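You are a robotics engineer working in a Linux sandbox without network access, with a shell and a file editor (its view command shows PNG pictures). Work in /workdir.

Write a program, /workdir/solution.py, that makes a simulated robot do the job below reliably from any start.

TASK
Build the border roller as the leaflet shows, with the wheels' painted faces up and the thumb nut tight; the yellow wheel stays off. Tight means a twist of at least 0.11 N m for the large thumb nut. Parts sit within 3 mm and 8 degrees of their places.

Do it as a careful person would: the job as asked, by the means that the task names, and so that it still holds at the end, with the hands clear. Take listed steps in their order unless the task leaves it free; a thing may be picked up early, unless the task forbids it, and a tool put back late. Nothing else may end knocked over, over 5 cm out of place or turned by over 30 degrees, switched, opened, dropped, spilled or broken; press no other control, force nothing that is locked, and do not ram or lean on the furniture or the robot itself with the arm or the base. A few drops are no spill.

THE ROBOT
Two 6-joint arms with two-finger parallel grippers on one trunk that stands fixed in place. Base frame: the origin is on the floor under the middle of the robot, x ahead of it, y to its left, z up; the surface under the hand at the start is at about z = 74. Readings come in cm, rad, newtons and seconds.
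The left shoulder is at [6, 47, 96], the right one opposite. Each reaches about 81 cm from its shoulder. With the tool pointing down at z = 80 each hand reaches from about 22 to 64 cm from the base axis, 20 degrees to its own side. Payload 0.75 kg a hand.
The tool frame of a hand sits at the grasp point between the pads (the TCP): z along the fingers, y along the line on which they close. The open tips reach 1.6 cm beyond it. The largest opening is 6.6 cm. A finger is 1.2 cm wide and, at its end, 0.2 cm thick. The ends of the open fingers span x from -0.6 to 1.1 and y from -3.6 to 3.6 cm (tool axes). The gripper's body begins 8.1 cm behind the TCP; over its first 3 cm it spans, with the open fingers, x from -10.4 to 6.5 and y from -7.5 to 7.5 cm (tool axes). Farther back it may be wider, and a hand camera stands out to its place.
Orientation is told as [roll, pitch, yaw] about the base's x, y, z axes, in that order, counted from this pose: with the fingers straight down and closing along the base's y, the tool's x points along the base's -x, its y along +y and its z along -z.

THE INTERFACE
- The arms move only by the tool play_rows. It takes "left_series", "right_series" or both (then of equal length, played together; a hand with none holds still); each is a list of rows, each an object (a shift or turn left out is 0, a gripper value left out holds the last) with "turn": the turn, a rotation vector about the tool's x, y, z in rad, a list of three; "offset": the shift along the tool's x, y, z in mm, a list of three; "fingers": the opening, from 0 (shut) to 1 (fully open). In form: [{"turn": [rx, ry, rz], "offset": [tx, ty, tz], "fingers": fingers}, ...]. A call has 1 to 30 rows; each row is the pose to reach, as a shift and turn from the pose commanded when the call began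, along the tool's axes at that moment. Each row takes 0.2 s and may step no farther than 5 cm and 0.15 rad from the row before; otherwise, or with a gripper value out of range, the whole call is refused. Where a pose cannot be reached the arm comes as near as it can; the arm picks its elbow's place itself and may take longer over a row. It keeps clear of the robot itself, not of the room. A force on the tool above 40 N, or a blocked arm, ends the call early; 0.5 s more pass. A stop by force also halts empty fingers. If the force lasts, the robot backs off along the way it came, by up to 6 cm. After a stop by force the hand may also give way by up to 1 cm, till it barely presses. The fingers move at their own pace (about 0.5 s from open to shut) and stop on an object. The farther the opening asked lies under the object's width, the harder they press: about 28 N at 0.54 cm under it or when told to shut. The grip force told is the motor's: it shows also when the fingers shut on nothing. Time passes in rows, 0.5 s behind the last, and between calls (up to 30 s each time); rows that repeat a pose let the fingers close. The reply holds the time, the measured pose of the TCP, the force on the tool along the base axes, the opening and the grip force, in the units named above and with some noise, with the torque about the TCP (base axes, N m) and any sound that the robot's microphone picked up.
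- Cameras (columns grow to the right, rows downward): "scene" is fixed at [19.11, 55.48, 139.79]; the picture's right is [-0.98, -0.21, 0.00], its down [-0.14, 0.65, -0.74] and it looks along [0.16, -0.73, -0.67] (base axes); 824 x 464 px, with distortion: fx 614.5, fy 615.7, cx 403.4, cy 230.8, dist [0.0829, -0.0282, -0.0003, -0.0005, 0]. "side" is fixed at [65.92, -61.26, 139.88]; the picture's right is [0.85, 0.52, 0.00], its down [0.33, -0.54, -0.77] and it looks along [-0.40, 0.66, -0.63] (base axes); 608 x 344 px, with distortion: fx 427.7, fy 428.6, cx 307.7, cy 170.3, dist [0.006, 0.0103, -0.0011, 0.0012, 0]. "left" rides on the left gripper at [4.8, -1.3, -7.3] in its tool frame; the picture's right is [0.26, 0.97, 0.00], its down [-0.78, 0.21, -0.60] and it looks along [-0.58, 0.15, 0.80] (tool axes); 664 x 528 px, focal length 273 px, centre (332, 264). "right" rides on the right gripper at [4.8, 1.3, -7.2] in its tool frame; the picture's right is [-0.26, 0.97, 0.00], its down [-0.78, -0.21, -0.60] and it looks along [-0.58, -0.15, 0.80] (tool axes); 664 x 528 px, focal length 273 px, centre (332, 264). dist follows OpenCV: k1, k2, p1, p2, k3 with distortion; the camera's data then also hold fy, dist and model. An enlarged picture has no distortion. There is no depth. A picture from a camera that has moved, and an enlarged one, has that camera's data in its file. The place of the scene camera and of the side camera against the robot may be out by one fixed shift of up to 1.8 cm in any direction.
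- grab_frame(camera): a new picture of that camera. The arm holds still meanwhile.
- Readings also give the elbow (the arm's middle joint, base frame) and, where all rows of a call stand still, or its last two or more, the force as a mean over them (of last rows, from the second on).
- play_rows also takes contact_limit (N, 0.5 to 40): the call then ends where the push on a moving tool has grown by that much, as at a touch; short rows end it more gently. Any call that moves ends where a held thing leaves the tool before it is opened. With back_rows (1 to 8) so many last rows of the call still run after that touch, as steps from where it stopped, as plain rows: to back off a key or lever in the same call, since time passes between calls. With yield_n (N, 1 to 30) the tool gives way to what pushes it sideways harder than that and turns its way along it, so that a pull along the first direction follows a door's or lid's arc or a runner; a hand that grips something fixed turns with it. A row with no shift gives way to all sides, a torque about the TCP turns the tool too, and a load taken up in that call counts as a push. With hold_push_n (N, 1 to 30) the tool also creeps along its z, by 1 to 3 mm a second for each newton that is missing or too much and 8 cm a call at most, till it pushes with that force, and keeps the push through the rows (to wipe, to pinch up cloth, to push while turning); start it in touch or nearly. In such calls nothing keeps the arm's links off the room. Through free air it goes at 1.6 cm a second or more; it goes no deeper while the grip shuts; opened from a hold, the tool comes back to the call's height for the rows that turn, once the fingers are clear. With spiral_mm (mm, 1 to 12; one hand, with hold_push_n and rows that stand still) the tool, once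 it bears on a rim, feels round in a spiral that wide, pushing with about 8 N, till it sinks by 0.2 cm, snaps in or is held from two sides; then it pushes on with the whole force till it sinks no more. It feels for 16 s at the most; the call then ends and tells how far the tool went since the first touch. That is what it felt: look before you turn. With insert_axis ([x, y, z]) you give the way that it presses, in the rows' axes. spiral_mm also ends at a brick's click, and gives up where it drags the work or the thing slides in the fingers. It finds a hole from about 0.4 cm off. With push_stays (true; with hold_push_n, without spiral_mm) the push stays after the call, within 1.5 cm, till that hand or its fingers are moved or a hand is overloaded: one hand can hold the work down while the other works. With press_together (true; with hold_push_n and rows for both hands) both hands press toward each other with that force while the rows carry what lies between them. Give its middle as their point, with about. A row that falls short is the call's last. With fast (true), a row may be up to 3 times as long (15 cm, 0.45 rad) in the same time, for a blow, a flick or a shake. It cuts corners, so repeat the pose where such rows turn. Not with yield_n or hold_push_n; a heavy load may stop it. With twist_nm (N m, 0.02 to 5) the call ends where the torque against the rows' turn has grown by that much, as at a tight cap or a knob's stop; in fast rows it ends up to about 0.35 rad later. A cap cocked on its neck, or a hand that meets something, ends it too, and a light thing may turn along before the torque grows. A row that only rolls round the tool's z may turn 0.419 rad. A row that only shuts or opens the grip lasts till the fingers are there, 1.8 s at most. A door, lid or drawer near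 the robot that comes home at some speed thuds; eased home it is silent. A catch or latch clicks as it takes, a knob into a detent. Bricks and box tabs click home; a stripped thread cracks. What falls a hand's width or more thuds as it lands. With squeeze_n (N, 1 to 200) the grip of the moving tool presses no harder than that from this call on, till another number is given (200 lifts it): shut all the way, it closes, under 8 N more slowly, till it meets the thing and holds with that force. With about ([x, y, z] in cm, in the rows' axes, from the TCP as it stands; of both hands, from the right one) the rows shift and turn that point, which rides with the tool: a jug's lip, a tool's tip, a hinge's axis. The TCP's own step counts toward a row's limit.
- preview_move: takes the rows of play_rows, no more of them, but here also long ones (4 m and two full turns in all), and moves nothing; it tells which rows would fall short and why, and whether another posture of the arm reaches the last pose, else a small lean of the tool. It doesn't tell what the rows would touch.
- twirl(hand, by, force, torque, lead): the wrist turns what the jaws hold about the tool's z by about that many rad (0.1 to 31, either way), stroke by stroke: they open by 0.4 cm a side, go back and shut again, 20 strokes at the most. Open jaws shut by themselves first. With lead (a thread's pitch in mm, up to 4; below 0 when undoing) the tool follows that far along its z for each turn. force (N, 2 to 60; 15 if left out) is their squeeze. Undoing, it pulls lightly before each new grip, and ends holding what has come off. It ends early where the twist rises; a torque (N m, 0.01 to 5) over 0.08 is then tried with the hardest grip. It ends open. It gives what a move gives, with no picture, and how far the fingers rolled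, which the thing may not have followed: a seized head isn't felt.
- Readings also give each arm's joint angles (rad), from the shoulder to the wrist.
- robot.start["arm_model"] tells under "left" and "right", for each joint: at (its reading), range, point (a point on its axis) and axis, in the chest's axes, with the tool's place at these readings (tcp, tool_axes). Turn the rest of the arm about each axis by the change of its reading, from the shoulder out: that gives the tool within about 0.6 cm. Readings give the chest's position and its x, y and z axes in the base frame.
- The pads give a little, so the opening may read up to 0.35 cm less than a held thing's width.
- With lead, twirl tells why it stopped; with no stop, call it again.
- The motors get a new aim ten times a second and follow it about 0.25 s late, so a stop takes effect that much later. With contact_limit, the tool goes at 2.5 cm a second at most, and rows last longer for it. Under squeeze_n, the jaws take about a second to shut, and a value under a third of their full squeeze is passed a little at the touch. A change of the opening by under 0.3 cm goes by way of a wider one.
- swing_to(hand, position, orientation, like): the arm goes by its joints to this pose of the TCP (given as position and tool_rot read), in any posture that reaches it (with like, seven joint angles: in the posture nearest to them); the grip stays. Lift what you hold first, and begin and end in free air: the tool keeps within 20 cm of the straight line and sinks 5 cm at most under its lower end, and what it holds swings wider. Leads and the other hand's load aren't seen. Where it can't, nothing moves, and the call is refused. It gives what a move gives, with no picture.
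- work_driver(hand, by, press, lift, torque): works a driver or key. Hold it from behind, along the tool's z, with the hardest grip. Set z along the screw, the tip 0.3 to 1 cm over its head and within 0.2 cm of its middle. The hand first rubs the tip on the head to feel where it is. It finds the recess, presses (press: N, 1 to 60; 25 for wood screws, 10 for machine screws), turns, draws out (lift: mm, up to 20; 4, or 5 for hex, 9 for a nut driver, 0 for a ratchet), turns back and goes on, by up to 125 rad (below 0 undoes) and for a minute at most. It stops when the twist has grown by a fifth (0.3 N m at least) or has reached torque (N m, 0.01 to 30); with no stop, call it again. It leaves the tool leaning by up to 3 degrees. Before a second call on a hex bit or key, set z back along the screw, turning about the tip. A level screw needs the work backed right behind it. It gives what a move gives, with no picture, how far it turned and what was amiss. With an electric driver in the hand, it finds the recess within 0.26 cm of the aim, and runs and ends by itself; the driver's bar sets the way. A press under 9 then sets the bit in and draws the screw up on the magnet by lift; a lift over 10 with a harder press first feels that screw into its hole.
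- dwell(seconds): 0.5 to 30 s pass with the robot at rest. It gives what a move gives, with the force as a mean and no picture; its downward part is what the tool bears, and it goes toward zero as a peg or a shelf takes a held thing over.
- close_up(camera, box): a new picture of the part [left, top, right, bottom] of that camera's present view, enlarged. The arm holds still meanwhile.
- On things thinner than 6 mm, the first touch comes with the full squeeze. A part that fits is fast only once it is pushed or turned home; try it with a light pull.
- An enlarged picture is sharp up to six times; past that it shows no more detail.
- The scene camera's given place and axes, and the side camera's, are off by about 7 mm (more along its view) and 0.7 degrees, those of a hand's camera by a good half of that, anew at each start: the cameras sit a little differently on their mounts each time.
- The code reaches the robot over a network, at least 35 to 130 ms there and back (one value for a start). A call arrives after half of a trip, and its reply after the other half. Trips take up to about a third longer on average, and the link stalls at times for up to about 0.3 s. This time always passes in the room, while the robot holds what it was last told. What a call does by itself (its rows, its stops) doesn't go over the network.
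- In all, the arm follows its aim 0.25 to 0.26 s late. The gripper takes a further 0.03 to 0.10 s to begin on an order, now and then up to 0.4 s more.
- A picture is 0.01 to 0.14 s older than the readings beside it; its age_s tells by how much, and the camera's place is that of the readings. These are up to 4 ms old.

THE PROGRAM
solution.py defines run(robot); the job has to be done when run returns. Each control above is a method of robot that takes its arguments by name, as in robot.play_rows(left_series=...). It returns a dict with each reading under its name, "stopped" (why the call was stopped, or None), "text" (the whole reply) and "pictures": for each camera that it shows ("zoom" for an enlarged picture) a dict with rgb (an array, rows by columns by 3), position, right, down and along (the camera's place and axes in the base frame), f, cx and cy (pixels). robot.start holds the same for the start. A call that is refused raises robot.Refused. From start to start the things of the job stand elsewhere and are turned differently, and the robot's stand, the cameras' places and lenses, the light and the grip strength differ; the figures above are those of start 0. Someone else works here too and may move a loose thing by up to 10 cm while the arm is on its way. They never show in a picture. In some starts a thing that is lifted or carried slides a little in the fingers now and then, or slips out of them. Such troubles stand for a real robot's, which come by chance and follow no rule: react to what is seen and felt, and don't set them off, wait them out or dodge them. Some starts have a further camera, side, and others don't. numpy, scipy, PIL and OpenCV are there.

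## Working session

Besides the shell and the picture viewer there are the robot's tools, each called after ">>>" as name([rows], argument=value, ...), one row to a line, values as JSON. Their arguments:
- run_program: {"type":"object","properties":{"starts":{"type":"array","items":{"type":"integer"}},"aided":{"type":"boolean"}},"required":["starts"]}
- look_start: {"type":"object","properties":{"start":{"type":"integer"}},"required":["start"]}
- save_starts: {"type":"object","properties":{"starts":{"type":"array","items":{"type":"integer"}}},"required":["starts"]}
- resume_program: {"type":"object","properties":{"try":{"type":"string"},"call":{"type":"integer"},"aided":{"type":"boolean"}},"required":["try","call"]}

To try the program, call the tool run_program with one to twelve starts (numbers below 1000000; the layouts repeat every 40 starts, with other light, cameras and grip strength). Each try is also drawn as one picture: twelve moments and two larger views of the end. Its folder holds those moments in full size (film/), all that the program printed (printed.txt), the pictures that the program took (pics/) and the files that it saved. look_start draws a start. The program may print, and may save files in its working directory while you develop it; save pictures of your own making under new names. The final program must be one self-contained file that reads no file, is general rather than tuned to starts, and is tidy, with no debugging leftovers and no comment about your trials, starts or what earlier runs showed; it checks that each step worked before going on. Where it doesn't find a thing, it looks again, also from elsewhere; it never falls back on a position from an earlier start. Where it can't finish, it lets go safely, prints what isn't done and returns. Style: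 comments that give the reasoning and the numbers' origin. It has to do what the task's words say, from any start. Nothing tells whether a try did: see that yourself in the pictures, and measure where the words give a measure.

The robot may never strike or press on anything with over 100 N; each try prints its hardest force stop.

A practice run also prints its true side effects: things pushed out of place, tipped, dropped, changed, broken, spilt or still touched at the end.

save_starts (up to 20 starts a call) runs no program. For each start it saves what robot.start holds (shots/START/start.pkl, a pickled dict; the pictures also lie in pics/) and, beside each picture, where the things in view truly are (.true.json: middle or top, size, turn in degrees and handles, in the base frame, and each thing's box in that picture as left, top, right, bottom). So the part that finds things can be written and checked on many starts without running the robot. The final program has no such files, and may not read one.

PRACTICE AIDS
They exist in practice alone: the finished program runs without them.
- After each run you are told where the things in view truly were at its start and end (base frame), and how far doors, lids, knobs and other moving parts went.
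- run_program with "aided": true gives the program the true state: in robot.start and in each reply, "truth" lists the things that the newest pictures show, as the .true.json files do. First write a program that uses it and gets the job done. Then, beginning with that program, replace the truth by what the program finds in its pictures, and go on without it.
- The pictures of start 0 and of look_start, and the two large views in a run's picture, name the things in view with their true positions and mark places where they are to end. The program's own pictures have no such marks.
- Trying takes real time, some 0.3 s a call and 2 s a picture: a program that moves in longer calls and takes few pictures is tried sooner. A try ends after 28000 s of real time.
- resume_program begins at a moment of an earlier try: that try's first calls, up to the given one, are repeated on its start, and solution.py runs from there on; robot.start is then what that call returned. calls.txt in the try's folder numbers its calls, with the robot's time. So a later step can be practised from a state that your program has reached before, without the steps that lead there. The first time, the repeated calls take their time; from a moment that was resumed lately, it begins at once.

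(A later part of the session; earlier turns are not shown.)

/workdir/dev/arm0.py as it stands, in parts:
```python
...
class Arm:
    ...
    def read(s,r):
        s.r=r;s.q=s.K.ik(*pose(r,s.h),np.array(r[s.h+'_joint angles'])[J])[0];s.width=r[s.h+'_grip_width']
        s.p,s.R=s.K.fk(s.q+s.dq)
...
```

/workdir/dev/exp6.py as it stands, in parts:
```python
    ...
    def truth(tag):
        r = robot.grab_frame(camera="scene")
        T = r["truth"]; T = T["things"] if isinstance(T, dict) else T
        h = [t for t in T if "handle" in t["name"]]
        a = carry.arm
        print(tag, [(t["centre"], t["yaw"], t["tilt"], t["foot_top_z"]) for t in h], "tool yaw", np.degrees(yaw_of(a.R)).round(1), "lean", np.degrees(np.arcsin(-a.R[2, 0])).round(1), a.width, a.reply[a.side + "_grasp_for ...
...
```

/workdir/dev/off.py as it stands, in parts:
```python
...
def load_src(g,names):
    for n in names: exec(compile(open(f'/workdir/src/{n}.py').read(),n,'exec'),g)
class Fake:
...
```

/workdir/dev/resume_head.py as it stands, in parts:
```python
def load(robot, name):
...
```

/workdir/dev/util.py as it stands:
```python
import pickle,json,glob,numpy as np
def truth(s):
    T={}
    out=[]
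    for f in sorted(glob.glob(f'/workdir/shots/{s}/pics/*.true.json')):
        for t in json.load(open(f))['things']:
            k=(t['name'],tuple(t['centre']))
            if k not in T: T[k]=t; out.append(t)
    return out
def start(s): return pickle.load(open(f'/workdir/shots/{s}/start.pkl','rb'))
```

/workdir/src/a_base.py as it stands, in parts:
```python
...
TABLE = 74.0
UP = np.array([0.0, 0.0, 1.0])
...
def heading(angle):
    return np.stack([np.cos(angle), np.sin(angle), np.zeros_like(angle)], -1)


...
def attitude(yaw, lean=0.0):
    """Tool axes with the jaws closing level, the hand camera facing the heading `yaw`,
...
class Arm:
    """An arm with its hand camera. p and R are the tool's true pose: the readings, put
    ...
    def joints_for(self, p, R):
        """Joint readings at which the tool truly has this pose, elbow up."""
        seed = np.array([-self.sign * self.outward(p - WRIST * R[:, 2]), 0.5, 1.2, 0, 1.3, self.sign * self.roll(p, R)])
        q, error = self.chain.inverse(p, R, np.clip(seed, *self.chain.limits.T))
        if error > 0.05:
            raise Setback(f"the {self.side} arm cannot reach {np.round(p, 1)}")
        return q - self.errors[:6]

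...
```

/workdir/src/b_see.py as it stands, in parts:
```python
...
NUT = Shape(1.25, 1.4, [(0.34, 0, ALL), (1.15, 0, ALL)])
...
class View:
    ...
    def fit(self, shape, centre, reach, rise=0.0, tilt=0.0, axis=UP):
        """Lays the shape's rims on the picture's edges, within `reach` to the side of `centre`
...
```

```bash
cd /workdir; grep -n "nut\|SETBACK" runs/030_start115/dev.txt | tail -40 | cut -c1-160; cat dev/pic.py; cat dev/t23.py; ls runs | sed 's/_start.*//' | uniq -c | tail -12; df -h /workdir | tail -1; nproc
```

```text
1:[56] survey [('blue', [33.0, 4.0]), ('green', [52.7, -27.6]), ('red', [50.0, 1.9]), ('yellow', [55.8, -16.5]), ('spacer', [37.1, -23.5]), ('spacer', [42.6, -2
11:[144] survey [('blue', [33.1, 4.0]), ('green', [52.8, -27.5]), ('red', [50.0, 1.9]), ('yellow', [55.8, -16.4]), ('spacer', [37.1, -23.4]), ('spacer', [42.7, 
136:[408] PICK nut [ 38.09 -30.31] right 90.0 -10.0
137:[413]   find nut [-0.01  0.23] 0.83 nut
138:[415]   find nut [ 0.44 -0.27] 0.7 nut
151:[441]   on? nut [0.61 0.23 1.59] 0.9 nut
157:[462]   nut [ 0.08 -1.64  5.88] 0.75
159:[467]   nut [ 0.49 -0.1   5.61] 0.82
164:[479]   nut [ 0.32 -0.63  4.67] 0.82
169:[496]   nut [-0.08 -0.39  3.8 ] 0.85
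174:[509]   nut [-0.31  0.07  3.17] 0.84
179:[524]   nut [-0.17 -0.07  2.22] 0.85
184:[537]   nut [-1.08 -0.09  1.39] 0.84
189:[552]   nut [-0.39 -0.35  0.75] 0.84
194:[565]   nut [-0.69 -0.22  0.06] 0.84
198:[584]   nut [5.02 0.13 7.3 ] 0.45
199:[584] SETBACK the nut is not on the axle
208:[694]   nut [ 3.35 -5.81  8.6 ] 0.45
209:[694] SETBACK the nut is not on the axle
218:[797]   nut [ 4.46 -4.87  8.39] 0.45
219:[797] SETBACK the nut is not on the axle
228:[904]   nut [ 3.62 -5.53  8.88] 0.43
229:[904] SETBACK the nut is not on the axle
238:[1018]   nut [ 4.45 -4.27 -0.13] 0.69
240:[1022]   nut [ 0.16 -0.07 -0.46] 0.85
244:[1034]   nut [ 1.97 -1.5   8.22] 0.47
245:[1034] SETBACK the nut is not on the axle
254:[1139]   nut [ 0.47 -4.19 -0.43] 0.75
256:[1143]   nut [ 0.71 -0.16 -0.13] 0.84
260:[1154]   nut [ 1.72 -1.34  8.55] 0.49
261:[1154] SETBACK the nut is not on the axle
270:[1258]   nut [ 3.08 -4.45  7.88] 0.44
271:[1258] SETBACK the nut is not on the axle
280:[1371]   nut [ 0.23 -4.8  -0.38] 0.75
282:[1375]   nut [ 0.21 -0.02 -0.27] 0.85
286:[1388]   nut [-1.98 -0.75  0.01] 0.77
288:[1392]   nut [ 0.07 -0.2  -0.53] 0.84
"""pic.py RUN T0 T1 : the pictures taken between these times"""
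import sys,glob
run,t0,t1=sys.argv[1],float(sys.argv[2]),float(sys.argv[3])
pics=sorted((p for p in glob.glob(f'/workdir/runs/{run}/pics/*.png') if '/000_' not in p),key=lambda p:int(p.split('/')[-1].split('_')[0]))
T=[float(w[1]) for w in (l.split() for l in open(f'/workdir/runs/{run}/calls.txt')) if w[0].isdigit() and w[3] in('close_up','grab_frame')]
if len(T)!=len(pics): print('count differs',len(T),len(pics),file=sys.stderr)
print(*[p for p,t in zip(pics,T) if t0<=t<=t1])
from off import *
import re
load_src(globals(),['a_base','b_see','c_find','d_plan'])
st=start(36);arms=[Arm(Fake(st),h) for h in('left','right')]
A=[];B=[];C=[]
for f in glob.glob('/workdir/runs/02[457]*/dev.txt'):
    L=[l for l in open(f) if 'errors' in l][:2]
    for a,l in zip(arms,L):
        v=np.array(re.findall(r'-?\d+\.\d*',l.split('errors')[1]),float);a.errors=np.r_[v[:6]/57.3,v[6:9]/10,v[9:]/57.3]
        mis=lambda p,R:(a.chain.forward(a.joints_for(p,R))[0]-p)[0]
        ref=mis(at((20,a.sign*12),2),attitude(np.pi,.5));A.append(ref)
        B+=[mis(at((19,a.sign*y),2),attitude(np.pi,np.radians(l)))-ref for y in(0,10,22) for l in(20,40)]
        C+=[mis(at((26,a.sign*14),2),attitude(-a.sign*np.pi/2,np.radians(28)))-ref]
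for x in(A,B,C): print(np.std(x),np.percentile(x,[0,5,50,95,100]))
      1 019
     12 020
      8 021
      1 022
      1 023
     12 024
     12 025
      1 026
     12 027
      1 028
      3 029
      8 030
/dev/vda        252G   11G   71G  13% /
2
```

```bash
cd /workdir; for f in dev/t15.py dev/t16.py dev/t17.py dev/t18.py; do echo "### $f"; head -40 $f; done; ls runs/030_start78 runs/030_start78/pics | head -40
```

```text
### dev/t15.py
from t14 import *
for s in range(40):
    P=world(s);o=[]
    for t in P.parts:
        if t.kind=='yellow':continue
        C=np.array([P.room.grips(a,t.shape,t.p,P.others(t,P.handle)) for a in P.arms])+LEAN_COST
        k=cheapest(C)
        if C.min()>12: o.append(f'{t.kind} {t.p[:2]} {"LR"[k[0]]}{desc(ATTITUDES[k[1:]])} ({C.min():.0f})')
    if o: print(s,round(P.room.board,1),*o)
### dev/t16.py
from off import *
import json,re
load_src(globals(),['a_base','b_see','c_find','d_plan'])
out=[]
for s,n in((13,48),(18,47),(3,48),(4,47),(4,49)):
    arms,views=survey(globals(),s,'011');txt=open(f'../runs/011_start{s}/printed.txt').read()
    for a,l in zip(arms.values(),[l for l in txt.split('\n') if 'errors' in l]):
        e=np.array(re.findall(r'-?\d+\.?\d*',l.split('errors')[1]),float);a.errors=e/np.r_[[57.3]*6,[10]*3,[57.3]*3]
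    L=pickle.load(open(f'../runs/011_start{s}/log.pkl','rb'));l=L[-2] if (s,n)==(4,47) else L[-1];a=arms[l[0]];a.q=l[2]
    j=json.load(open(f'../runs/011_start{s}/pics/{n:03d}_zoom.json'));j['rgb']=np.array(Image.open(f'../runs/011_start{s}/pics/{n:03d}_zoom.png').convert('RGB'))
    v=View(j,a);h=np.array(re.search(r'PICK handle \[(.*?)\]',txt)[1].split(),float);c=at(h,1.8)
    for rims in (HEAD.rims,[(1.9,.2,ALL)],[(1.85,.2,ALL)]):
        f=v.fit(HEAD._replace(rims=rims),c,2.0);print(s,n,rims,(f[0]-c)*10,round(f[2],2))
    c=v.fit(HEAD._replace(rims=[(1.9,.2,(-1,0)),(1.9,1.6,(.3,1))]),c,2.0)[0]
    im=v.raw.copy()
    for r,d,col in((1.7,0,(255,0,255)),(1.9,.2,(0,255,255)),(1.9,1.6,(0,0,255)),(.2,-8.5,(0,255,0)),(.4,0,(0,255,0))):
        for p in v.project(c+r*heading(np.arange(0,6.28,.2))-d*UP): cv2.circle(im,tuple(np.round(p).astype(int)),1,col,-1)
    out.append(im)
save(out,3)
### dev/t17.py
from off import *
import os,re
load_src(globals(),['a_base','b_see','c_find','d_plan'])
P={}
for f in sorted(glob.glob('/workdir/runs/0[12]*/survey[0-9].pkl')):
    run=f.split('/')[-2];n=int(f[-5])
    if n>3: continue
    try: arms,views=resurvey(globals(),run,n)
    except Exception as e: print(run,n,e);continue
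    P[run,n]=plan_view(views).astype('f2')
pickle.dump(P,open('plans.pkl','wb'));print(len(P))
for k,p in P.items():
    if k[1]==1:
        w=p[100:250,405:415].reshape(-1,3).astype('f4');w=np.median(w,0);print(k,np.log(w[::2]+.02)-np.log(w[1]+.02),w.mean())
### dev/t18.py
from off import *
load_src(globals(),['a_base','b_see','c_find','d_plan'])
P=pickle.load(open('plans.pkl','rb'))
for k,p in P.items():
    if k[1]>1 and k[0][-2:] not in ('35','t5','25'): continue
    arms,views=resurvey(globals(),*k)
    h=find_handle(views,p.astype('f4'))
    print(k,h.p[:2].round(1),np.degrees(h.way).round(),*[(a,b[-4:].tolist()) for a,b in find_handle.all])
runs/030_start78:
calls.txt
dev.txt
film
film.png
log.pkl
pics
printed.txt
solution.py
survey1.pkl
survey10.pkl
survey11.pkl
survey12.pkl
survey2.pkl
survey3.pkl
survey4.pkl
survey5.pkl
survey6.pkl
survey7.pkl
survey8.pkl
survey9.pkl

runs/030_start78/pics:
000_left.json
000_left.png
000_right.json
000_right.png
000_scene.json
000_scene.png
000_side.json
000_side.png
008_left.json
008_left.png
010_left.json
010_left.png
013_left.json
013_left.png
015_left.json
015_left.png
018_left.json
```

```bash
cd /workdir; for f in dev/t19.py dev/t20.py dev/t21.py dev/t22.py; do echo "### $f"; head -40 $f; done
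```

```text
### dev/t19.py
from off import *
import cv2,os
load_src(globals(),['a_base','b_see','c_find'])
out=[];ims=[]
for run in sorted(glob.glob('/workdir/runs/02[01]_*')):
    run=run.split('/')[-1]
    try: arms,views=resurvey(globals(),run)
    except Exception as e: print(run,e);continue
    for a in arms.values():
        vs=[v for v in views if v.arm is a]
        im=np.median([v.raw/a.mat_colour for v in vs],0).mean(2)
        v=vs[0];p,R=a.chain.forward(v.q+a.errors[:6]);row=[]
        for s in(-1,1):
            # resample the picture on the plane of the finger's inner face
            xs=np.arange(-1.5,1.5,.01);zs=np.arange(2.6,-0.4,-.01)
            P=np.stack(np.broadcast_arrays(xs[None],s*3.3,zs[:,None]),-1)
            patch=v.sample(p+P@R.T,im.astype('f4'))
            row.append(patch)
        out.append((run,a.side,a.errors,row))
pickle.dump(out,open('tips.pkl','wb'))
for run,side,e,row in out[:16]:
    for patch in row:
        im=np.dstack([patch*230]*3).copy()
        for x in(-.6,0,.6): cv2.circle(im,(int((x+1.5)*100),100),3,(255,0,0),-1)
        cv2.putText(im,run[4:]+side[0],(3,14),0,.5,(255,0,255))
        ims.append(im)
save(ims,8)
### dev/t20.py
import pickle,glob,numpy as np,sys
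LAG = np.array([[-0.003, -0.048, -0.02, -0.002, -0.003, -0.002], [0.003, -0.008, 0.0, 0.002, 0.003, 0.002]])
np.set_printoptions(precision=3,suppress=True,linewidth=200)
for f in sorted(glob.glob('runs/02[45]*/log.pkl')):
    LOG=pickle.load(open(f,'rb'))[0]
    out=[]
    for side,q0,q,cmd,n,clock,force,w in LOG:
        d=cmd-q
        out.append(np.maximum(LAG[0]-d,d-LAG[1]).max())
    out=np.array(out)
    print(f.split('/')[1],len(out),np.percentile(out,[50,90,99]),[(round(LOG[i][5]),round(out[i],3)) for i in np.where(out>0.025)[0]][:14])
### dev/t21.py
import json,cv2,numpy as np,glob
tiles=[]
for n in range(40):
    c=np.array([67,0,87.3]); u=np.array([0,-1,0.]); w=np.array([1,0,0.])
    v=-(w*19.3+np.array([0,0,26.5])); H=np.linalg.norm(v); v/=H
    s,t=np.meshgrid(np.linspace(-28,28,240),np.linspace(-H/2-3,H/2,160))
    P=c+s[...,None]*u+t[...,None]*v
    o=[]
    for cam in ('left','right'):
        J=json.load(open(f'shots/{n}/pics/000_{cam}.json')); im=cv2.imread(f'shots/{n}/pics/000_{cam}.png')
        R=np.array([J['right'],J['down'],J['along']]); l=(P-J['position'])@R.T
        px=(np.array([J['cx'],J['cy']])+J['f']*l[...,:2]/np.maximum(l[...,2:],1e-3)).astype(np.float32)
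        o.append(cv2.remap(im,px,None,cv2.INTER_LINEAR))
    im=np.hstack(o); cv2.putText(im,f'{n}',(4,16),0,.55,(0,0,255),2); tiles.append(im)
cv2.imwrite(f'dev/leaf0.png',np.vstack([np.hstack(tiles[i:i+4]) for i in range(0,40,4)]))
### dev/t22.py
from off import *
load_src(globals(),['a_base','b_see','c_find','d_plan'])
D={(180,0):20.64,(180,10):19.44,(180,20):18.25,(180,30):17.71,(180,40):17.25,(180,55):16.85,(200,0):21.83,(200,10):20.77,(200,20):19.84,(200,30):18.78,(200,40):18.31,(200,55):17.85,(0,-10):19.24,(0,-20):17.88,(0,-30):17.32,(20,-10):20.64,(20,-20):19.31,(20,-30):18.38,(-90,0):24.89,(-70,0):24.89}
def res(v):
    o=[]
    for (yaw,lean),x in D.items():
        R=attitude(np.radians(yaw),np.radians(lean));p=at((x,0),.8)+grip_offset(SPACER,R)
        P=placed(finger_points(OPENING),p,R);h=P[:,2]-TABLE
        o.append(np.maximum(P[:,0]-v[0]+v[2]*np.maximum(v[1]-h,0),h-10.5).min())
    return np.array(o)
print(res([17.5,0,0]))
for v0 in([17.5,4,.4],[17.5,6,.2],[17.5,3,.6]):
    r=least_squares(res,v0);print(r.x,r.fun,r.fun.std())
print(res([17.5,4,.4]))
```

```bash
cd /workdir; cat >> dev/off.py <<'EOF'
def fits_of(g,run,callers):
    """yields (view, shape, centre, reach, rise, tilt, axis, caller, picture path) of a run's recorded fits"""
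    LOG,VIEWS,FITS=pickle.load(open(f'/workdir/runs/{run}/log.pkl','rb'))
    pics=sorted((p for p in glob.glob(f'/workdir/runs/{run}/pics/*.png') if '/000_' not in p),key=lambda p:int(p.split('/')[-1].split('_')[0]))
    assert len(pics)==len(VIEWS),(len(pics),len(VIEWS))
    for n,shape,centre,reach,rise,tilt,axis,caller in FITS:
        if caller not in callers: continue
        side,c,R,f,middle,mat,p,TR=VIEWS[n]
        v=g['View'].__new__(g['View']);v.c,v.R,v.f,v.middle,v.number=c,R,f,middle,n
        v.raw=np.array(Image.open(pics[n]).convert('RGB'));rgb=(v.raw/mat).astype('f4');v.rgb=np.where(v.raw>=248,rgb.max(2,keepdims=True),rgb)
        class A: pass
        v.arm=A();v.arm.mat_colour=mat;v.arm.p,v.arm.R=p,TR
        yield v,g['Shape'](*shape),centre,reach,rise,tilt,axis,caller,pics[n]
EOF
cat > dev/t24.py <<'EOF'
from off import *
import os
load_src(globals(),['a_base','b_see'])
for run in sorted(os.listdir('/workdir/runs')):
    if run[:3] not in ('030','027','025'): continue
    try: F=list(fits_of(globals(),run,['find_nut']))
    except Exception as e: print(run,e);continue
    for v,shape,c,reach,rise,tilt,axis,_,pic in F:
        if reach<1: continue
        o=[]
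        for dz,r in((0,.6),(-.3,.15),(0,.15),(.3,.15)):
            top,_,m=v.fit(NUT,c+dz*UP,reach,r);o.append(f'{10*(top-c)[2]+3:5.1f} {m:.2f}')
        print(run,pic.split('/')[-1],' | '.join(o))
EOF
cd dev; time python3 t24.py
```

```text
025_start18 323_zoom.png   6.8 0.86 |   1.5 0.52 |   4.5 0.72 |   6.8 0.86
025_start18 401_zoom.png   1.1 0.89 |   1.1 0.89 |   1.5 0.89 |   4.5 0.66
025_start19 365_zoom.png   4.6 0.88 |   1.5 0.67 |   4.5 0.88 |   4.6 0.88
025_start19 440_zoom.png  -0.8 0.87 |  -0.9 0.87 |   1.5 0.72 |   4.5 0.55
025_start20 371_zoom.png   6.5 0.78 |   1.5 0.48 |   4.5 0.66 |   5.9 0.76
025_start20 447_zoom.png   0.3 0.79 |   0.1 0.79 |   1.5 0.75 |   6.4 0.46
025_start22 322_zoom.png   6.3 0.84 |   1.5 0.49 |   4.5 0.74 |   6.3 0.84
025_start22 400_zoom.png   0.1 0.90 |   0.1 0.90 |   1.5 0.86 |   4.5 0.56
025_start23 326_zoom.png   4.7 0.87 |   1.5 0.65 |   4.5 0.87 |   4.7 0.87
025_start23 406_zoom.png  -0.9 0.90 |  -0.9 0.90 |   1.5 0.77 |   4.5 0.52
025_start24 368_zoom.png   7.2 0.87 |   1.5 0.50 |   4.5 0.73 |   7.4 0.87
025_start24 447_zoom.png   1.0 0.89 |   1.0 0.89 |   1.5 0.88 |   4.5 0.62
025_start26 326_zoom.png   5.1 0.83 |   1.5 0.58 |   4.5 0.81 |   5.1 0.84
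025_start26 409_zoom.png  -0.5 0.83 |  -0.5 0.83 |   1.5 0.69 |   4.5 0.53
025_start28 367_zoom.png   6.1 0.89 |   1.5 0.59 |   4.5 0.83 |   6.1 0.89
025_start28 444_zoom.png   0.1 0.89 |   0.1 0.89 |   1.5 0.85 |   4.5 0.61
025_start29 427_zoom.png   6.9 0.90 |   1.5 0.55 |   4.5 0.77 |   6.9 0.90
025_start29 505_zoom.png   1.0 0.88 |   1.0 0.87 |   1.6 0.87 |   4.5 0.63
025_start32 327_zoom.png   7.0 0.75 |   1.5 0.54 |   4.5 0.77 |   6.9 0.81
025_start32 411_zoom.png   0.2 0.89 |   0.2 0.89 |   1.5 0.84 |   4.5 0.61
025_start34 320_zoom.png   8.2 0.90 |   1.5 0.48 |   4.5 0.64 |   7.5 0.89
025_start34 400_zoom.png   1.9 0.90 |   1.5 0.90 |   1.9 0.90 |   4.5 0.73
025_start39 367_zoom.png   5.3 0.88 |   1.5 0.59 |   4.5 0.86 |   5.3 0.88
025_start39 438_zoom.png  -0.7 0.90 |  -0.7 0.90 |   1.5 0.77 |   4.5 0.52
027_start40 324_zoom.png   7.3 0.88 |   1.5 0.51 |   4.5 0.68 |   7.3 0.88
027_start40 404_zoom.png   1.2 0.88 |   1.2 0.88 |   1.5 0.88 |   4.5 0.59
027_start45 352_zoom.png   6.4 0.83 |   1.5 0.48 |   4.5 0.66 |   5.3 0.77
027_start45 432_zoom.png  -0.1 0.81 |  -0.7 0.79 |   1.5 0.72 |   4.5 0.45
027_start51 317_zoom.png   7.3 0.80 |   1.5 0.46 |   4.5 0.60 |   7.2 0.80
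027_start51 399_zoom.png   1.5 0.80 |   1.0 0.81 |   4.1 0.61 |   4.6 0.54
027_start61 342_zoom.png   5.4 0.83 |   1.5 0.60 |   4.5 0.80 |   5.3 0.83
027_start61 422_zoom.png  -0.8 0.86 |  -0.8 0.86 |   1.5 0.72 |   4.5 0.55
027_start65 335_zoom.png   5.2 0.87 |   1.5 0.65 |   4.5 0.86 |   5.2 0.87
027_start65 412_zoom.png  -0.8 0.84 |  -0.8 0.84 |   1.5 0.66 |   4.5 0.49
027_start67 368_zoom.png   2.9 0.85 |   1.5 0.78 |   2.7 0.85 |   4.5 0.73
027_start67 439_zoom.png  -2.7 0.84 |  -1.5 0.75 |   1.8 0.50 |   5.1 0.49
027_start75 364_zoom.png   5.4 0.85 |   1.5 0.61 |   4.5 0.83 |   5.4 0.85
027_start75 446_zoom.png  -0.6 0.86 |  -0.6 0.86 |   1.5 0.76 |   4.5 0.55
027_start89 320_zoom.png   7.0 0.82 |   1.5 0.45 |   4.5 0.61 |   6.6 0.81
027_start89 453_zoom.png   1.1 0.83 |   1.1 0.83 |   1.5 0.82 |   4.6 0.55
027_start89 471_zoom.png   1.1 0.83 |   1.1 0.83 |   1.5 0.82 |   4.5 0.56
030_start115 375_zoom.png   5.9 0.75 |   1.5 0.48 |   4.5 0.68 |   5.9 0.75
030_start115 447_zoom.png   7.3 0.45 |   0.0 0.74 |   1.5 0.63 |   7.3 0.45
030_start115 505_zoom.png   8.6 0.45 |  -0.2 0.71 |   1.5 0.61 |   7.5 0.44
030_start115 561_zoom.png   8.4 0.45 |   0.1 0.75 |   1.5 0.64 |   7.2 0.44
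030_start115 617_zoom.png   8.9 0.43 |  -0.3 0.71 |   1.5 0.61 |   7.5 0.42
030_start115 674_zoom.png  -0.1 0.69 |  -0.1 0.69 |   1.5 0.55 |   7.5 0.46
030_start115 690_zoom.png   8.2 0.47 |  -0.2 0.80 |   1.5 0.67 |   7.5 0.46
030_start115 747_zoom.png  -0.4 0.75 |  -0.4 0.75 |   1.5 0.59 |   7.5 0.43
030_start115 762_zoom.png   8.6 0.49 |  -0.5 0.77 |   1.5 0.63 |   7.5 0.47
030_start115 817_zoom.png   7.9 0.44 |  -0.2 0.76 |   1.5 0.65 |   7.5 0.45
030_start115 873_zoom.png  -0.4 0.75 |  -0.4 0.75 |   1.5 0.60 |   7.5 0.44
030_start115 891_zoom.png   0.0 0.77 |   0.0 0.77 |   1.5 0.68 |   7.1 0.44
030_start44 357_zoom.png   4.8 0.87 |   1.5 0.61 |   4.5 0.86 |   4.8 0.87
030_start44 434_zoom.png  -1.0 0.80 |  -1.0 0.80 |   1.5 0.62 |   4.6 0.46
030_start54 355_zoom.png   6.0 0.89 |   1.5 0.54 |   4.5 0.79 |   6.0 0.89
030_start54 433_zoom.png  -0.1 0.87 |  -0.0 0.87 |   1.5 0.75 |   4.5 0.51
030_start71 422_zoom.png   7.0 0.83 |   1.5 0.53 |   4.5 0.75 |   6.9 0.84
030_start71 505_zoom.png   0.7 0.87 |   0.8 0.87 |   1.5 0.86 |   4.5 0.58
030_start73 375_zoom.png   7.8 0.86 |   1.5 0.49 |   4.5 0.62 |   7.5 0.86
030_start73 460_zoom.png   2.0 0.83 |   1.5 0.82 |   2.0 0.83 |   4.5 0.66
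030_start76 384_zoom.png   6.9 0.86 |   1.5 0.52 |   4.5 0.71 |   6.9 0.86
030_start76 460_zoom.png   0.9 0.90 |   0.9 0.90 |   1.5 0.89 |   4.5 0.60
030_start77 359_zoom.png   5.5 0.81 |   1.5 0.50 |   4.5 0.75 |   5.5 0.81
030_start77 444_zoom.png  -0.2 0.83 |  -0.3 0.83 |   1.5 0.67 |   4.5 0.49
real	0m45.868s
user	0m44.831s
sys	0m1.472s
```

```bash
cd /workdir; for d in runs/0[123]*; do [ -f $d/dev.txt ] || continue; grep -H -B0 "STOPPED" $d/dev.txt | grep -v "out of reach" | cut -c1-200; done | head -50
```

```text
runs/017_start27/dev.txt:[326] STOPPED stopped in row 7 (right hand): the held thing left the tool; the commanded pose is now the measured one [ 27.53 -17.67  88.59] 0.0 [-2.6, -1.7, -0.4]
runs/017_start4/dev.txt:[84] STOPPED stopped in row 11 (right hand): the held thing left the tool; the commanded pose is now the measured one [37.38 -3.09 84.15] 0.01 [-1.0, -2.9, -0.2]
--
runs/017_start4/dev.txt:[421] STOPPED stopped in row 7 (right hand): the held thing left the tool; the commanded pose is now the measured one [ 34.85 -19.37  88.87] 0.0 [1.4, 1.8, 4.9]
runs/020_start36/dev.txt:[84] STOPPED stopped in row 9 (left hand): the held thing left the tool; the commanded pose is now the measured one [26.25  1.77 84.35] 0.0 [2.7, -5.4, 0.8]
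runs/020_start49/dev.txt:[236] STOPPED stopped in row 7 (right hand): the held thing left the tool; the commanded pose is now the measured one [ 53.36 -11.29  87.79] 0.0 [-0.5, -0.2, 0.9]
runs/021_start1/dev.txt:[109] STOPPED stopped in row 7 (left hand): the held thing left the tool; the commanded pose is now the measured one [41.6  22.86 86.98] 0.01 [1.7, -1.9, 4.4]
runs/021_start30/dev.txt:[182] STOPPED stopped in row 7 (right hand): the held thing left the tool; the commanded pose is now the measured one [34.8  -1.95 88.2 ] 0.0 [-1.8, -2.1, 0.7]
runs/021_start9/dev.txt:[230] STOPPED stopped in row 7 (right hand): the held thing left the tool; the commanded pose is now the measured one [ 52.86 -11.45  87.77] 0.0 [-2.9, -3.7, -0.4]
--
runs/021_start9/dev.txt:[438] STOPPED stopped in row 7 (left hand): the held thing left the tool; the commanded pose is now the measured one [35.35 21.84 89.4 ] 0.0 [-0.8, 0.6, 1.9]
--
runs/021_start9/dev.txt:[529] STOPPED stopped in row 7 (left hand): the held thing left the tool; the commanded pose is now the measured one [34.69 20.87 87.65] 0.0 [1.9, -1.8, 5.3]
runs/024_start10/dev.txt:[324] STOPPED stopped in row 7 (right hand): the held thing left the tool; the commanded pose is now the measured one [ 39.09 -27.83  88.81] 0.01 [2.8, 2.7, 4.6]
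runs/024_start13/dev.txt:[328] STOPPED stopped in row 8 (left hand): the held thing left the tool; the commanded pose is now the measured one [29.69 21.14 89.21] 0.0 [0.8, 0.6, 0.0]
runs/025_start20/dev.txt:[287] STOPPED stopped in row 7 (left hand): the held thing left the tool; the commanded pose is now the measured one [29.5  28.78 89.34] 0.0 [0.0, -1.0, 5.0]
runs/025_start28/dev.txt:[285] STOPPED stopped in row 7 (left hand): the held thing left the tool; the commanded pose is now the measured one [30.11 23.72 89.36] 0.0 [1.4, -0.7, 3.2]
runs/025_start39/dev.txt:[142] STOPPED stopped in row 7 (left hand): the held thing left the tool; the commanded pose is now the measured one [28.69 20.44 89.14] 0.0 [1.1, -0.5, 5.0]
runs/030_start78/dev.txt:[363] STOPPED stopped in row 7 (left hand): the held thing left the tool; the commanded pose is now the measured one [33.57 15.13 89.27] 0.01 [2.0, -1.8, 3.1] []
--
runs/030_start78/dev.txt:[497] STOPPED stopped in row 8 (left hand): the held thing left the tool; the commanded pose is now the measured one [29.87  3.13 89.42] 0.0 [-6.1, 9.2, -0.4] []
```

```bash
cd /workdir/dev; cat > t25.py <<'EOF'
from off import *
load_src(globals(),['a_base','b_see','c_find','d_plan'])
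st=start(0);a=Arm(Fake(st),'left')
print(a.chain.points,a.chain.axes,a.chain.home,a.chain.tcp,np.linalg.norm(np.diff(a.chain.points,axis=0),axis=1),sep='\n')
for d in (20,25,30,35,40,45,50,55):
    o=[]
    for lean in(-45,-30,0,20,30,40,45,50):
        R=attitude(-.8,np.radians(lean));w=a.shoulder+d*heading(np.array(-.8));
        for h in (2,15):
            w[2]=TABLE+h-20*R[2,2]
            try:q=a.joints_for(w+20*R[:,2],R);o.append(f'{q[4]:5.2f}')
            except Setback:o.append('  -  ')
        o.append('|')
    print(d,*o)
print(truth(0)[:3])
EOF
python3 t25.py; cat t14.py; grep -n -B6 -A6 "STOPPED\|SETBACK" ../runs/030_start71/dev.txt | cut -c1-250 | head -40
```

```text
[[  5.99  47.    91.19]
 [  5.99  47.    96.  ]
 [ 13.67  33.2  122.19]
 [ 23.36  15.78 123.78]
 [ 28.21   7.07 124.58]
 [ 28.14   7.21 114.1 ]]
[[ 0.    0.   -1.  ]
 [ 0.87  0.49  0.  ]
 [ 0.87  0.49  0.  ]
 [-0.48  0.87 -0.08]
 [ 0.87  0.49  0.  ]
 [ 0.01 -0.01  1.  ]]
[ 1.06  0.35  1.14 -0.    1.67  1.06]
[ 28.08   7.33 104.6 ]
[ 4.81 30.58 20.   10.   10.48]
20  0.82  1.46 |  0.70  1.36 |  0.31  0.96 | -0.10  0.55 | -0.34  0.31 | -0.61  0.04 | -0.74 -0.11 | -0.88 -0.26 |
25  0.97  1.49 |  0.82  1.36 |  0.40  0.94 |  0.01  0.55 | -0.22  0.31 | -0.47  0.05 | -0.60 -0.08 | -0.73 -0.22 |
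30  1.10  1.54 |  0.94  1.39 |  0.50  0.96 |  0.11  0.57 | -0.11  0.34 | -0.34  0.10 | -0.47 -0.03 | -0.59 -0.17 |
35  1.23  1.60 |  1.05  1.44 |  0.60  1.01 |  0.22  0.62 |  0.01  0.40 | -0.22  0.16 | -0.34  0.03 | -0.46 -0.09 |
40  1.36  1.69 |  1.17  1.52 |  0.71  1.07 |  0.33  0.69 |  0.12  0.47 | -0.10  0.24 | -0.21  0.12 | -0.32 -0.01 |
45  1.49  1.79 |  1.29  1.61 |  0.83  1.16 |  0.45  0.78 |  0.25  0.56 |  0.03  0.33 | -0.08  0.22 | -0.19  0.10 |
50  1.64  1.91 |  1.44  1.72 |  0.96  1.27 |  0.59  0.89 |  0.39  0.68 |  0.18  0.45 |  0.07  0.34 | -0.03  0.22 |
55  1.83  2.07 |  1.61  1.88 |  1.13  1.43 |  0.76  1.05 |  0.57  0.84 |  0.36  0.61 |  0.26  0.50 |  0.15  0.38 |
[{'name': 'roller handle', 'centre': [30.0, -5.8, 79.1], 'size': [19.7, 3.8, 10.3], 'yaw': -156.0, 'tilt': 0, 'foot_top_z': [74.0, 84.3], 'box': [152, 0, 254, 191]}, {'name': 'black spacer', 'centre': [45.2, -4.9, 74.4], 'size': [2.0, 2.0, 0.8], 'yaw': -81.0, 'tilt': 0, 'foot_top_z': [74.0, 74.8]}, {'name': 'blue wave wheel', 'centre': [46.6, 6.9, 74.8], 'size': [5.2, 5.2, 1.6], 'yaw': -94.0, 'tilt': 0, 'foot_top_z': [74.0, 75.6], 'box': [282, 220, 315, 251]}]
from off import *
import time
load_src(globals(),['a_base','b_see','c_find','d_plan'])
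def desc(R): return f"{np.degrees(np.arctan2(-R[0, 1], R[1, 1])):.0f}/{np.degrees(np.arcsin(-R[2, 0])):.0f}"
def world(s):
    st=start(s);P=Planner([Arm(Fake(st),h) for h in('left','right')]);T=parts(s)
    for k,ts in T.items():
        for t in ts:
            if k=='handle':
                w=np.radians(t['yaw']);P.handle=Thing(k,np.array(t['centre'])-7.95*heading(w),w)
            else: P.parts.append(Thing(k,t['centre']))
    r=Room.__new__(Room);pl=np.vstack([(t.p,t.end) for t in P.others()])
    r.leaflet=pl[:,0].max()+4;b=[t for t in truth(s) if t['name']=='drying board']
    r.board=min(pl[:,1].min()-3,b[0]['centre'][1]+4.75 if b else -99);r.left=pl[:,1].max()+5;r.near=max(17.5,pl[:,0].min()-4)
    r.failed=[];P.room=r;return P
def sim(P,s):
    o=[f'{s} n={len(P.parts)} h={P.handle.p[:2].round()} {np.degrees(P.handle.way):.0f}'];t0=time.time()
    for k in range(3):
        c=P.handle_carry()
        if c is None: o.append(f'stay({P.stay:.0f})');break
        P.handle.way+=rot_vector(c.put_R@c.pick_R.T)[2];P.handle.p=c.spot
        o.append(f'MOVE({P.stay:.0f}>{c.cost:.0f}) {c.arm.side[0]}{desc(c.pick_R)} to {c.spot[:2].round()} {np.degrees(wrap(P.handle.way)):.0f}')
    n=0
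    while P.built<7 and n<14:
        n+=1
        if not any(p.kind==ORDER[P.built] for p in P.parts): o.append('missing');P.built+=1;continue
        c=P.next_carry();o.append(f'{c.thing.kind[:2]}{">" if c.spot is not None else ":"}{c.arm.side[0]}{desc(c.pick_R).split("/")[1]}({c.cost:.0f})')
        if c.spot is None: P.parts.remove(c.thing);P.built+=1
        else: c.thing.p=c.spot
    print(*o,f'{time.time()-t0:.0f}s',flush=True)
if __name__=='__main__':
    for s in map(int,sys.argv[1:]): sim(world(s),s)
91-[331] PICK spacer [24.65  6.36] left -120.0 40.0
92-[343]   find spacer [-0.12 -1.29] 0.8 spacer
93-[346]   find spacer [-0.23 -1.  ] 0.78 spacer
94-[350]   closing [-0.97  0.42 -0.39]
95-[351]   grip 1.83
96-[359] FAR OFF [-0.   -0.04  0.    0.04 -0.01 -0.04]
97:[361] STOPPED None [33.88 16.44 87.1 ] 1.82 [0.5, -0.3, -0.1] ["left hand out of reach, approached as far as the arm can: row 2 (row 2: the arm can't take that pose from this posture; short by 2.3 cm and 0.017 rad)"]
98:[361] SETBACK the left arm did not arrive (out of reach)
99-[372]   set down [ 1.84 -0.78  1.2 ]
100-[442] survey [('red', [36.1, 24.7]), ('yellow', [45.5, -6.9]), ('spacer', [24.9, 6.2]), ('nut', [49.6, 4.2]), ('handle', [33.8, -0.2])] -102.0 0.9255635 0.35 [53.7, -25.8, 26.8, 18.2]
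101-[442]   errors [ 0.48  0.05  0.04 -1.25  0.4  -0.54] [ 0.88  1.81 -1.69] [ 0.22 -0.28 -0.21]
102-[442]   errors [-0.87 -0.1  -0.08  2.25  1.29  0.54] [ 0.74 -0.32 -4.71] [ 0.04 -0.05 -0.02]
103-[442] THREAD cost 28 45.0
104-[442] PICK spacer [24.9   6.19] left 60.0 -28.0
```

```bash
cd /workdir; cat > dev/t26.py <<'EOF'
import glob,re,ast
for f in sorted(glob.glob('runs/0[123]*/dev.txt')):
    L=open(f).read().split('\n')
    for i,l in enumerate(L):
        if 'held thing left' in l:
            pk=[x for x in L[:i] if 'PICK' in x][-1]
            kind=pk.split()[2]
            sv=[x for x in L[i:] if ' survey ' in x]
            S=ast.literal_eval(sv[0][sv[0].index('[('):sv[0].index(')]')+2]) if sv else []
            print(f.split('/')[1],pk,'->',[p for k,p in S if k==kind], L[i-1][:60])
EOF
python3 dev/t26.py
```

```text
Traceback (most recent call last):
  File "/workdir/dev/t26.py", line 6, in <module>
    pk=[x for x in L[:i] if 'PICK' in x][-1]
       ~~~~~~~~~~~~~~~~~~~~~~~~~~~~~~~~~^^^^
IndexError: list index out of range
```

```bash
cd /workdir; sed -i "s/pk=\[x for x in L\[:i\] if 'PICK' in x\]\[-1\]/pk=(['a b c']+[x for x in L[:i] if 'PICK' in x])[-1]/" dev/t26.py; python3 dev/t26.py
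```

```text
016_start18 a b c -> [] [434]    roll t=446.7 q7 -2.165->-2.124 of -2.103 M [-0.1, -
017_start27 [310] PICK green [ 27.71 -17.38] right 90.0 0.0 -> [[27.2, -17.8]] [324]   closed 5.09 [ 0.77  0.64 -0.29]
017_start27 [310] PICK green [ 27.71 -17.38] right 90.0 0.0 -> [[27.2, -17.8]] [326] STOPPED stopped in row 7 (right hand): the held thing 
017_start31 [316] PICK nut [49.65  4.16] left -45.0 15.0 -> [] [482]    roll t=494.3 q7 -2.291->-2.260 of -2.240 M [-0.06, 
017_start4 [58] PICK handle [ 48.4 -10.2] right 15.0 10.0 -> [[43.2, -6.2]] [80]   closed 0.68 [1.06 0.07 1.05]
017_start4 [58] PICK handle [ 48.4 -10.2] right 15.0 10.0 -> [[43.2, -6.2]] [84] STOPPED stopped in row 11 (right hand): the held thing 
017_start4 [409] PICK nut [ 34.85 -19.28] right 30.0 0.0 -> [[34.6, -19.7]] [419]   closed 2.22 [-1.77 -0.74 -1.22]
017_start4 [409] PICK nut [ 34.85 -19.28] right 30.0 0.0 -> [[34.6, -19.7]] [421] STOPPED stopped in row 7 (right hand): the held thing 
020_start36 [56] PICK handle [35.6  5.4] left -90.0 0.0 -> [[28.2, 4.0]] [80]   closed 0.7 [-0.61 -1.53 -3.28]
020_start36 [56] PICK handle [35.6  5.4] left -90.0 0.0 -> [[28.2, 4.0]] [84] STOPPED stopped in row 9 (left hand): the held thing le
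020_start49 [210] PICK green [ 53.45 -11.62] right 150.0 -28.0 -> [[54.9, -11.8]] [233]   closed 4.95 [ 2.38  1.24 -1.93]
020_start49 [210] PICK green [ 53.45 -11.62] right 150.0 -28.0 -> [[54.9, -11.8]] [236] STOPPED stopped in row 7 (right hand): the held thing 
021_start1 [93] PICK spacer [41.86 22.54] left -30.0 0.0 -> [[36.6, 22.5], [45.4, 1.0], [50.5, -3.5]] [107]   grip 1.81
021_start1 [93] PICK spacer [41.86 22.54] left -30.0 0.0 -> [[36.6, 22.5], [45.4, 1.0], [50.5, -3.5]] [109] STOPPED stopped in row 7 (left hand): the held thing l
021_start30 [165] PICK spacer [34.29 -2.08] right 150.0 15.0 -> [[23.3, -23.4]] [180]   grip 1.73
021_start30 [165] PICK spacer [34.29 -2.08] right 150.0 15.0 -> [[23.3, -23.4]] [182] STOPPED stopped in row 7 (right hand): the held thing 
021_start9 [209] PICK green [ 53.55 -11.59] right 150.0 -28.0 -> [[52.4, -12.5]] [228]   grip 4.93
021_start9 [209] PICK green [ 53.55 -11.59] right 150.0 -28.0 -> [[52.4, -12.5]] [230] STOPPED stopped in row 7 (right hand): the held thing 
021_start9 [424] PICK nut [35.18 21.72] left -45.0 0.0 -> [[34.4, 20.7]] [435]   grip 2.25
021_start9 [424] PICK nut [35.18 21.72] left -45.0 0.0 -> [[34.4, 20.7]] [438] STOPPED stopped in row 7 (left hand): the held thing l
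021_start9 [501] PICK nut [34.45 20.75] left -45.0 -10.0 -> [[34.2, 20.6]] [527]   grip 2.18
021_start9 [501] PICK nut [34.45 20.75] left -45.0 -10.0 -> [[34.2, 20.6]] [529] STOPPED stopped in row 7 (left hand): the held thing l
024_start10 [309] PICK nut [ 39.06 -28.29] right 90.0 0.0 -> [[38.1, -28.7]] [322]   grip 2.33
024_start10 [309] PICK nut [ 39.06 -28.29] right 90.0 0.0 -> [[38.1, -28.7]] [324] STOPPED stopped in row 7 (right hand): the held thing 
024_start13 [315] PICK nut [29.21 21.33] left -30.0 0.0 -> [[34.1, 16.3]] [325]   grip 2.34
024_start13 [315] PICK nut [29.21 21.33] left -30.0 0.0 -> [[34.1, 16.3]] [328] STOPPED stopped in row 8 (left hand): the held thing l
025_start20 [271] PICK red [29.06 28.98] left -30.0 0.0 -> [[30.4, 29.9]] [284]   grip 4.94
025_start20 [271] PICK red [29.06 28.98] left -30.0 0.0 -> [[30.4, 29.9]] [287] STOPPED stopped in row 7 (left hand): the held thing l
025_start28 [274] PICK red [29.85 23.9 ] left -45.0 0.0 -> [[29.9, 24.0]] [283]   grip 5.04
025_start28 [274] PICK red [29.85 23.9 ] left -45.0 0.0 -> [[29.9, 24.0]] [285] STOPPED stopped in row 7 (left hand): the held thing l
025_start39 [130] PICK blue [28.28 20.44] left -15.0 0.0 -> [[27.9, 19.7]] [140]   grip 5.06
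025_start39 [130] PICK blue [28.28 20.44] left -15.0 0.0 -> [[27.9, 19.7]] [142] STOPPED stopped in row 7 (left hand): the held thing l
027_start89 [327] PICK nut [35.23 21.7 ] left -45.0 0.0 -> [] [497]   grip 2.35
030_start78 [350] PICK red [33.51 15.03] left -45.0 0.0 -> [[31.1, 13.4]] [360]   grip 5.1
030_start78 [350] PICK red [33.51 15.03] left -45.0 0.0 -> [[31.1, 13.4]] [363] STOPPED stopped in row 7 (left hand): the held thing l
030_start78 [481] PICK nut [30.01  3.43] left -165.0 15.0 -> [[33.3, -1.0]] [495]   grip 2.37
030_start78 [481] PICK nut [30.01  3.43] left -165.0 15.0 -> [[33.3, -1.0]] [497] STOPPED stopped in row 8 (left hand): the held thing l
```

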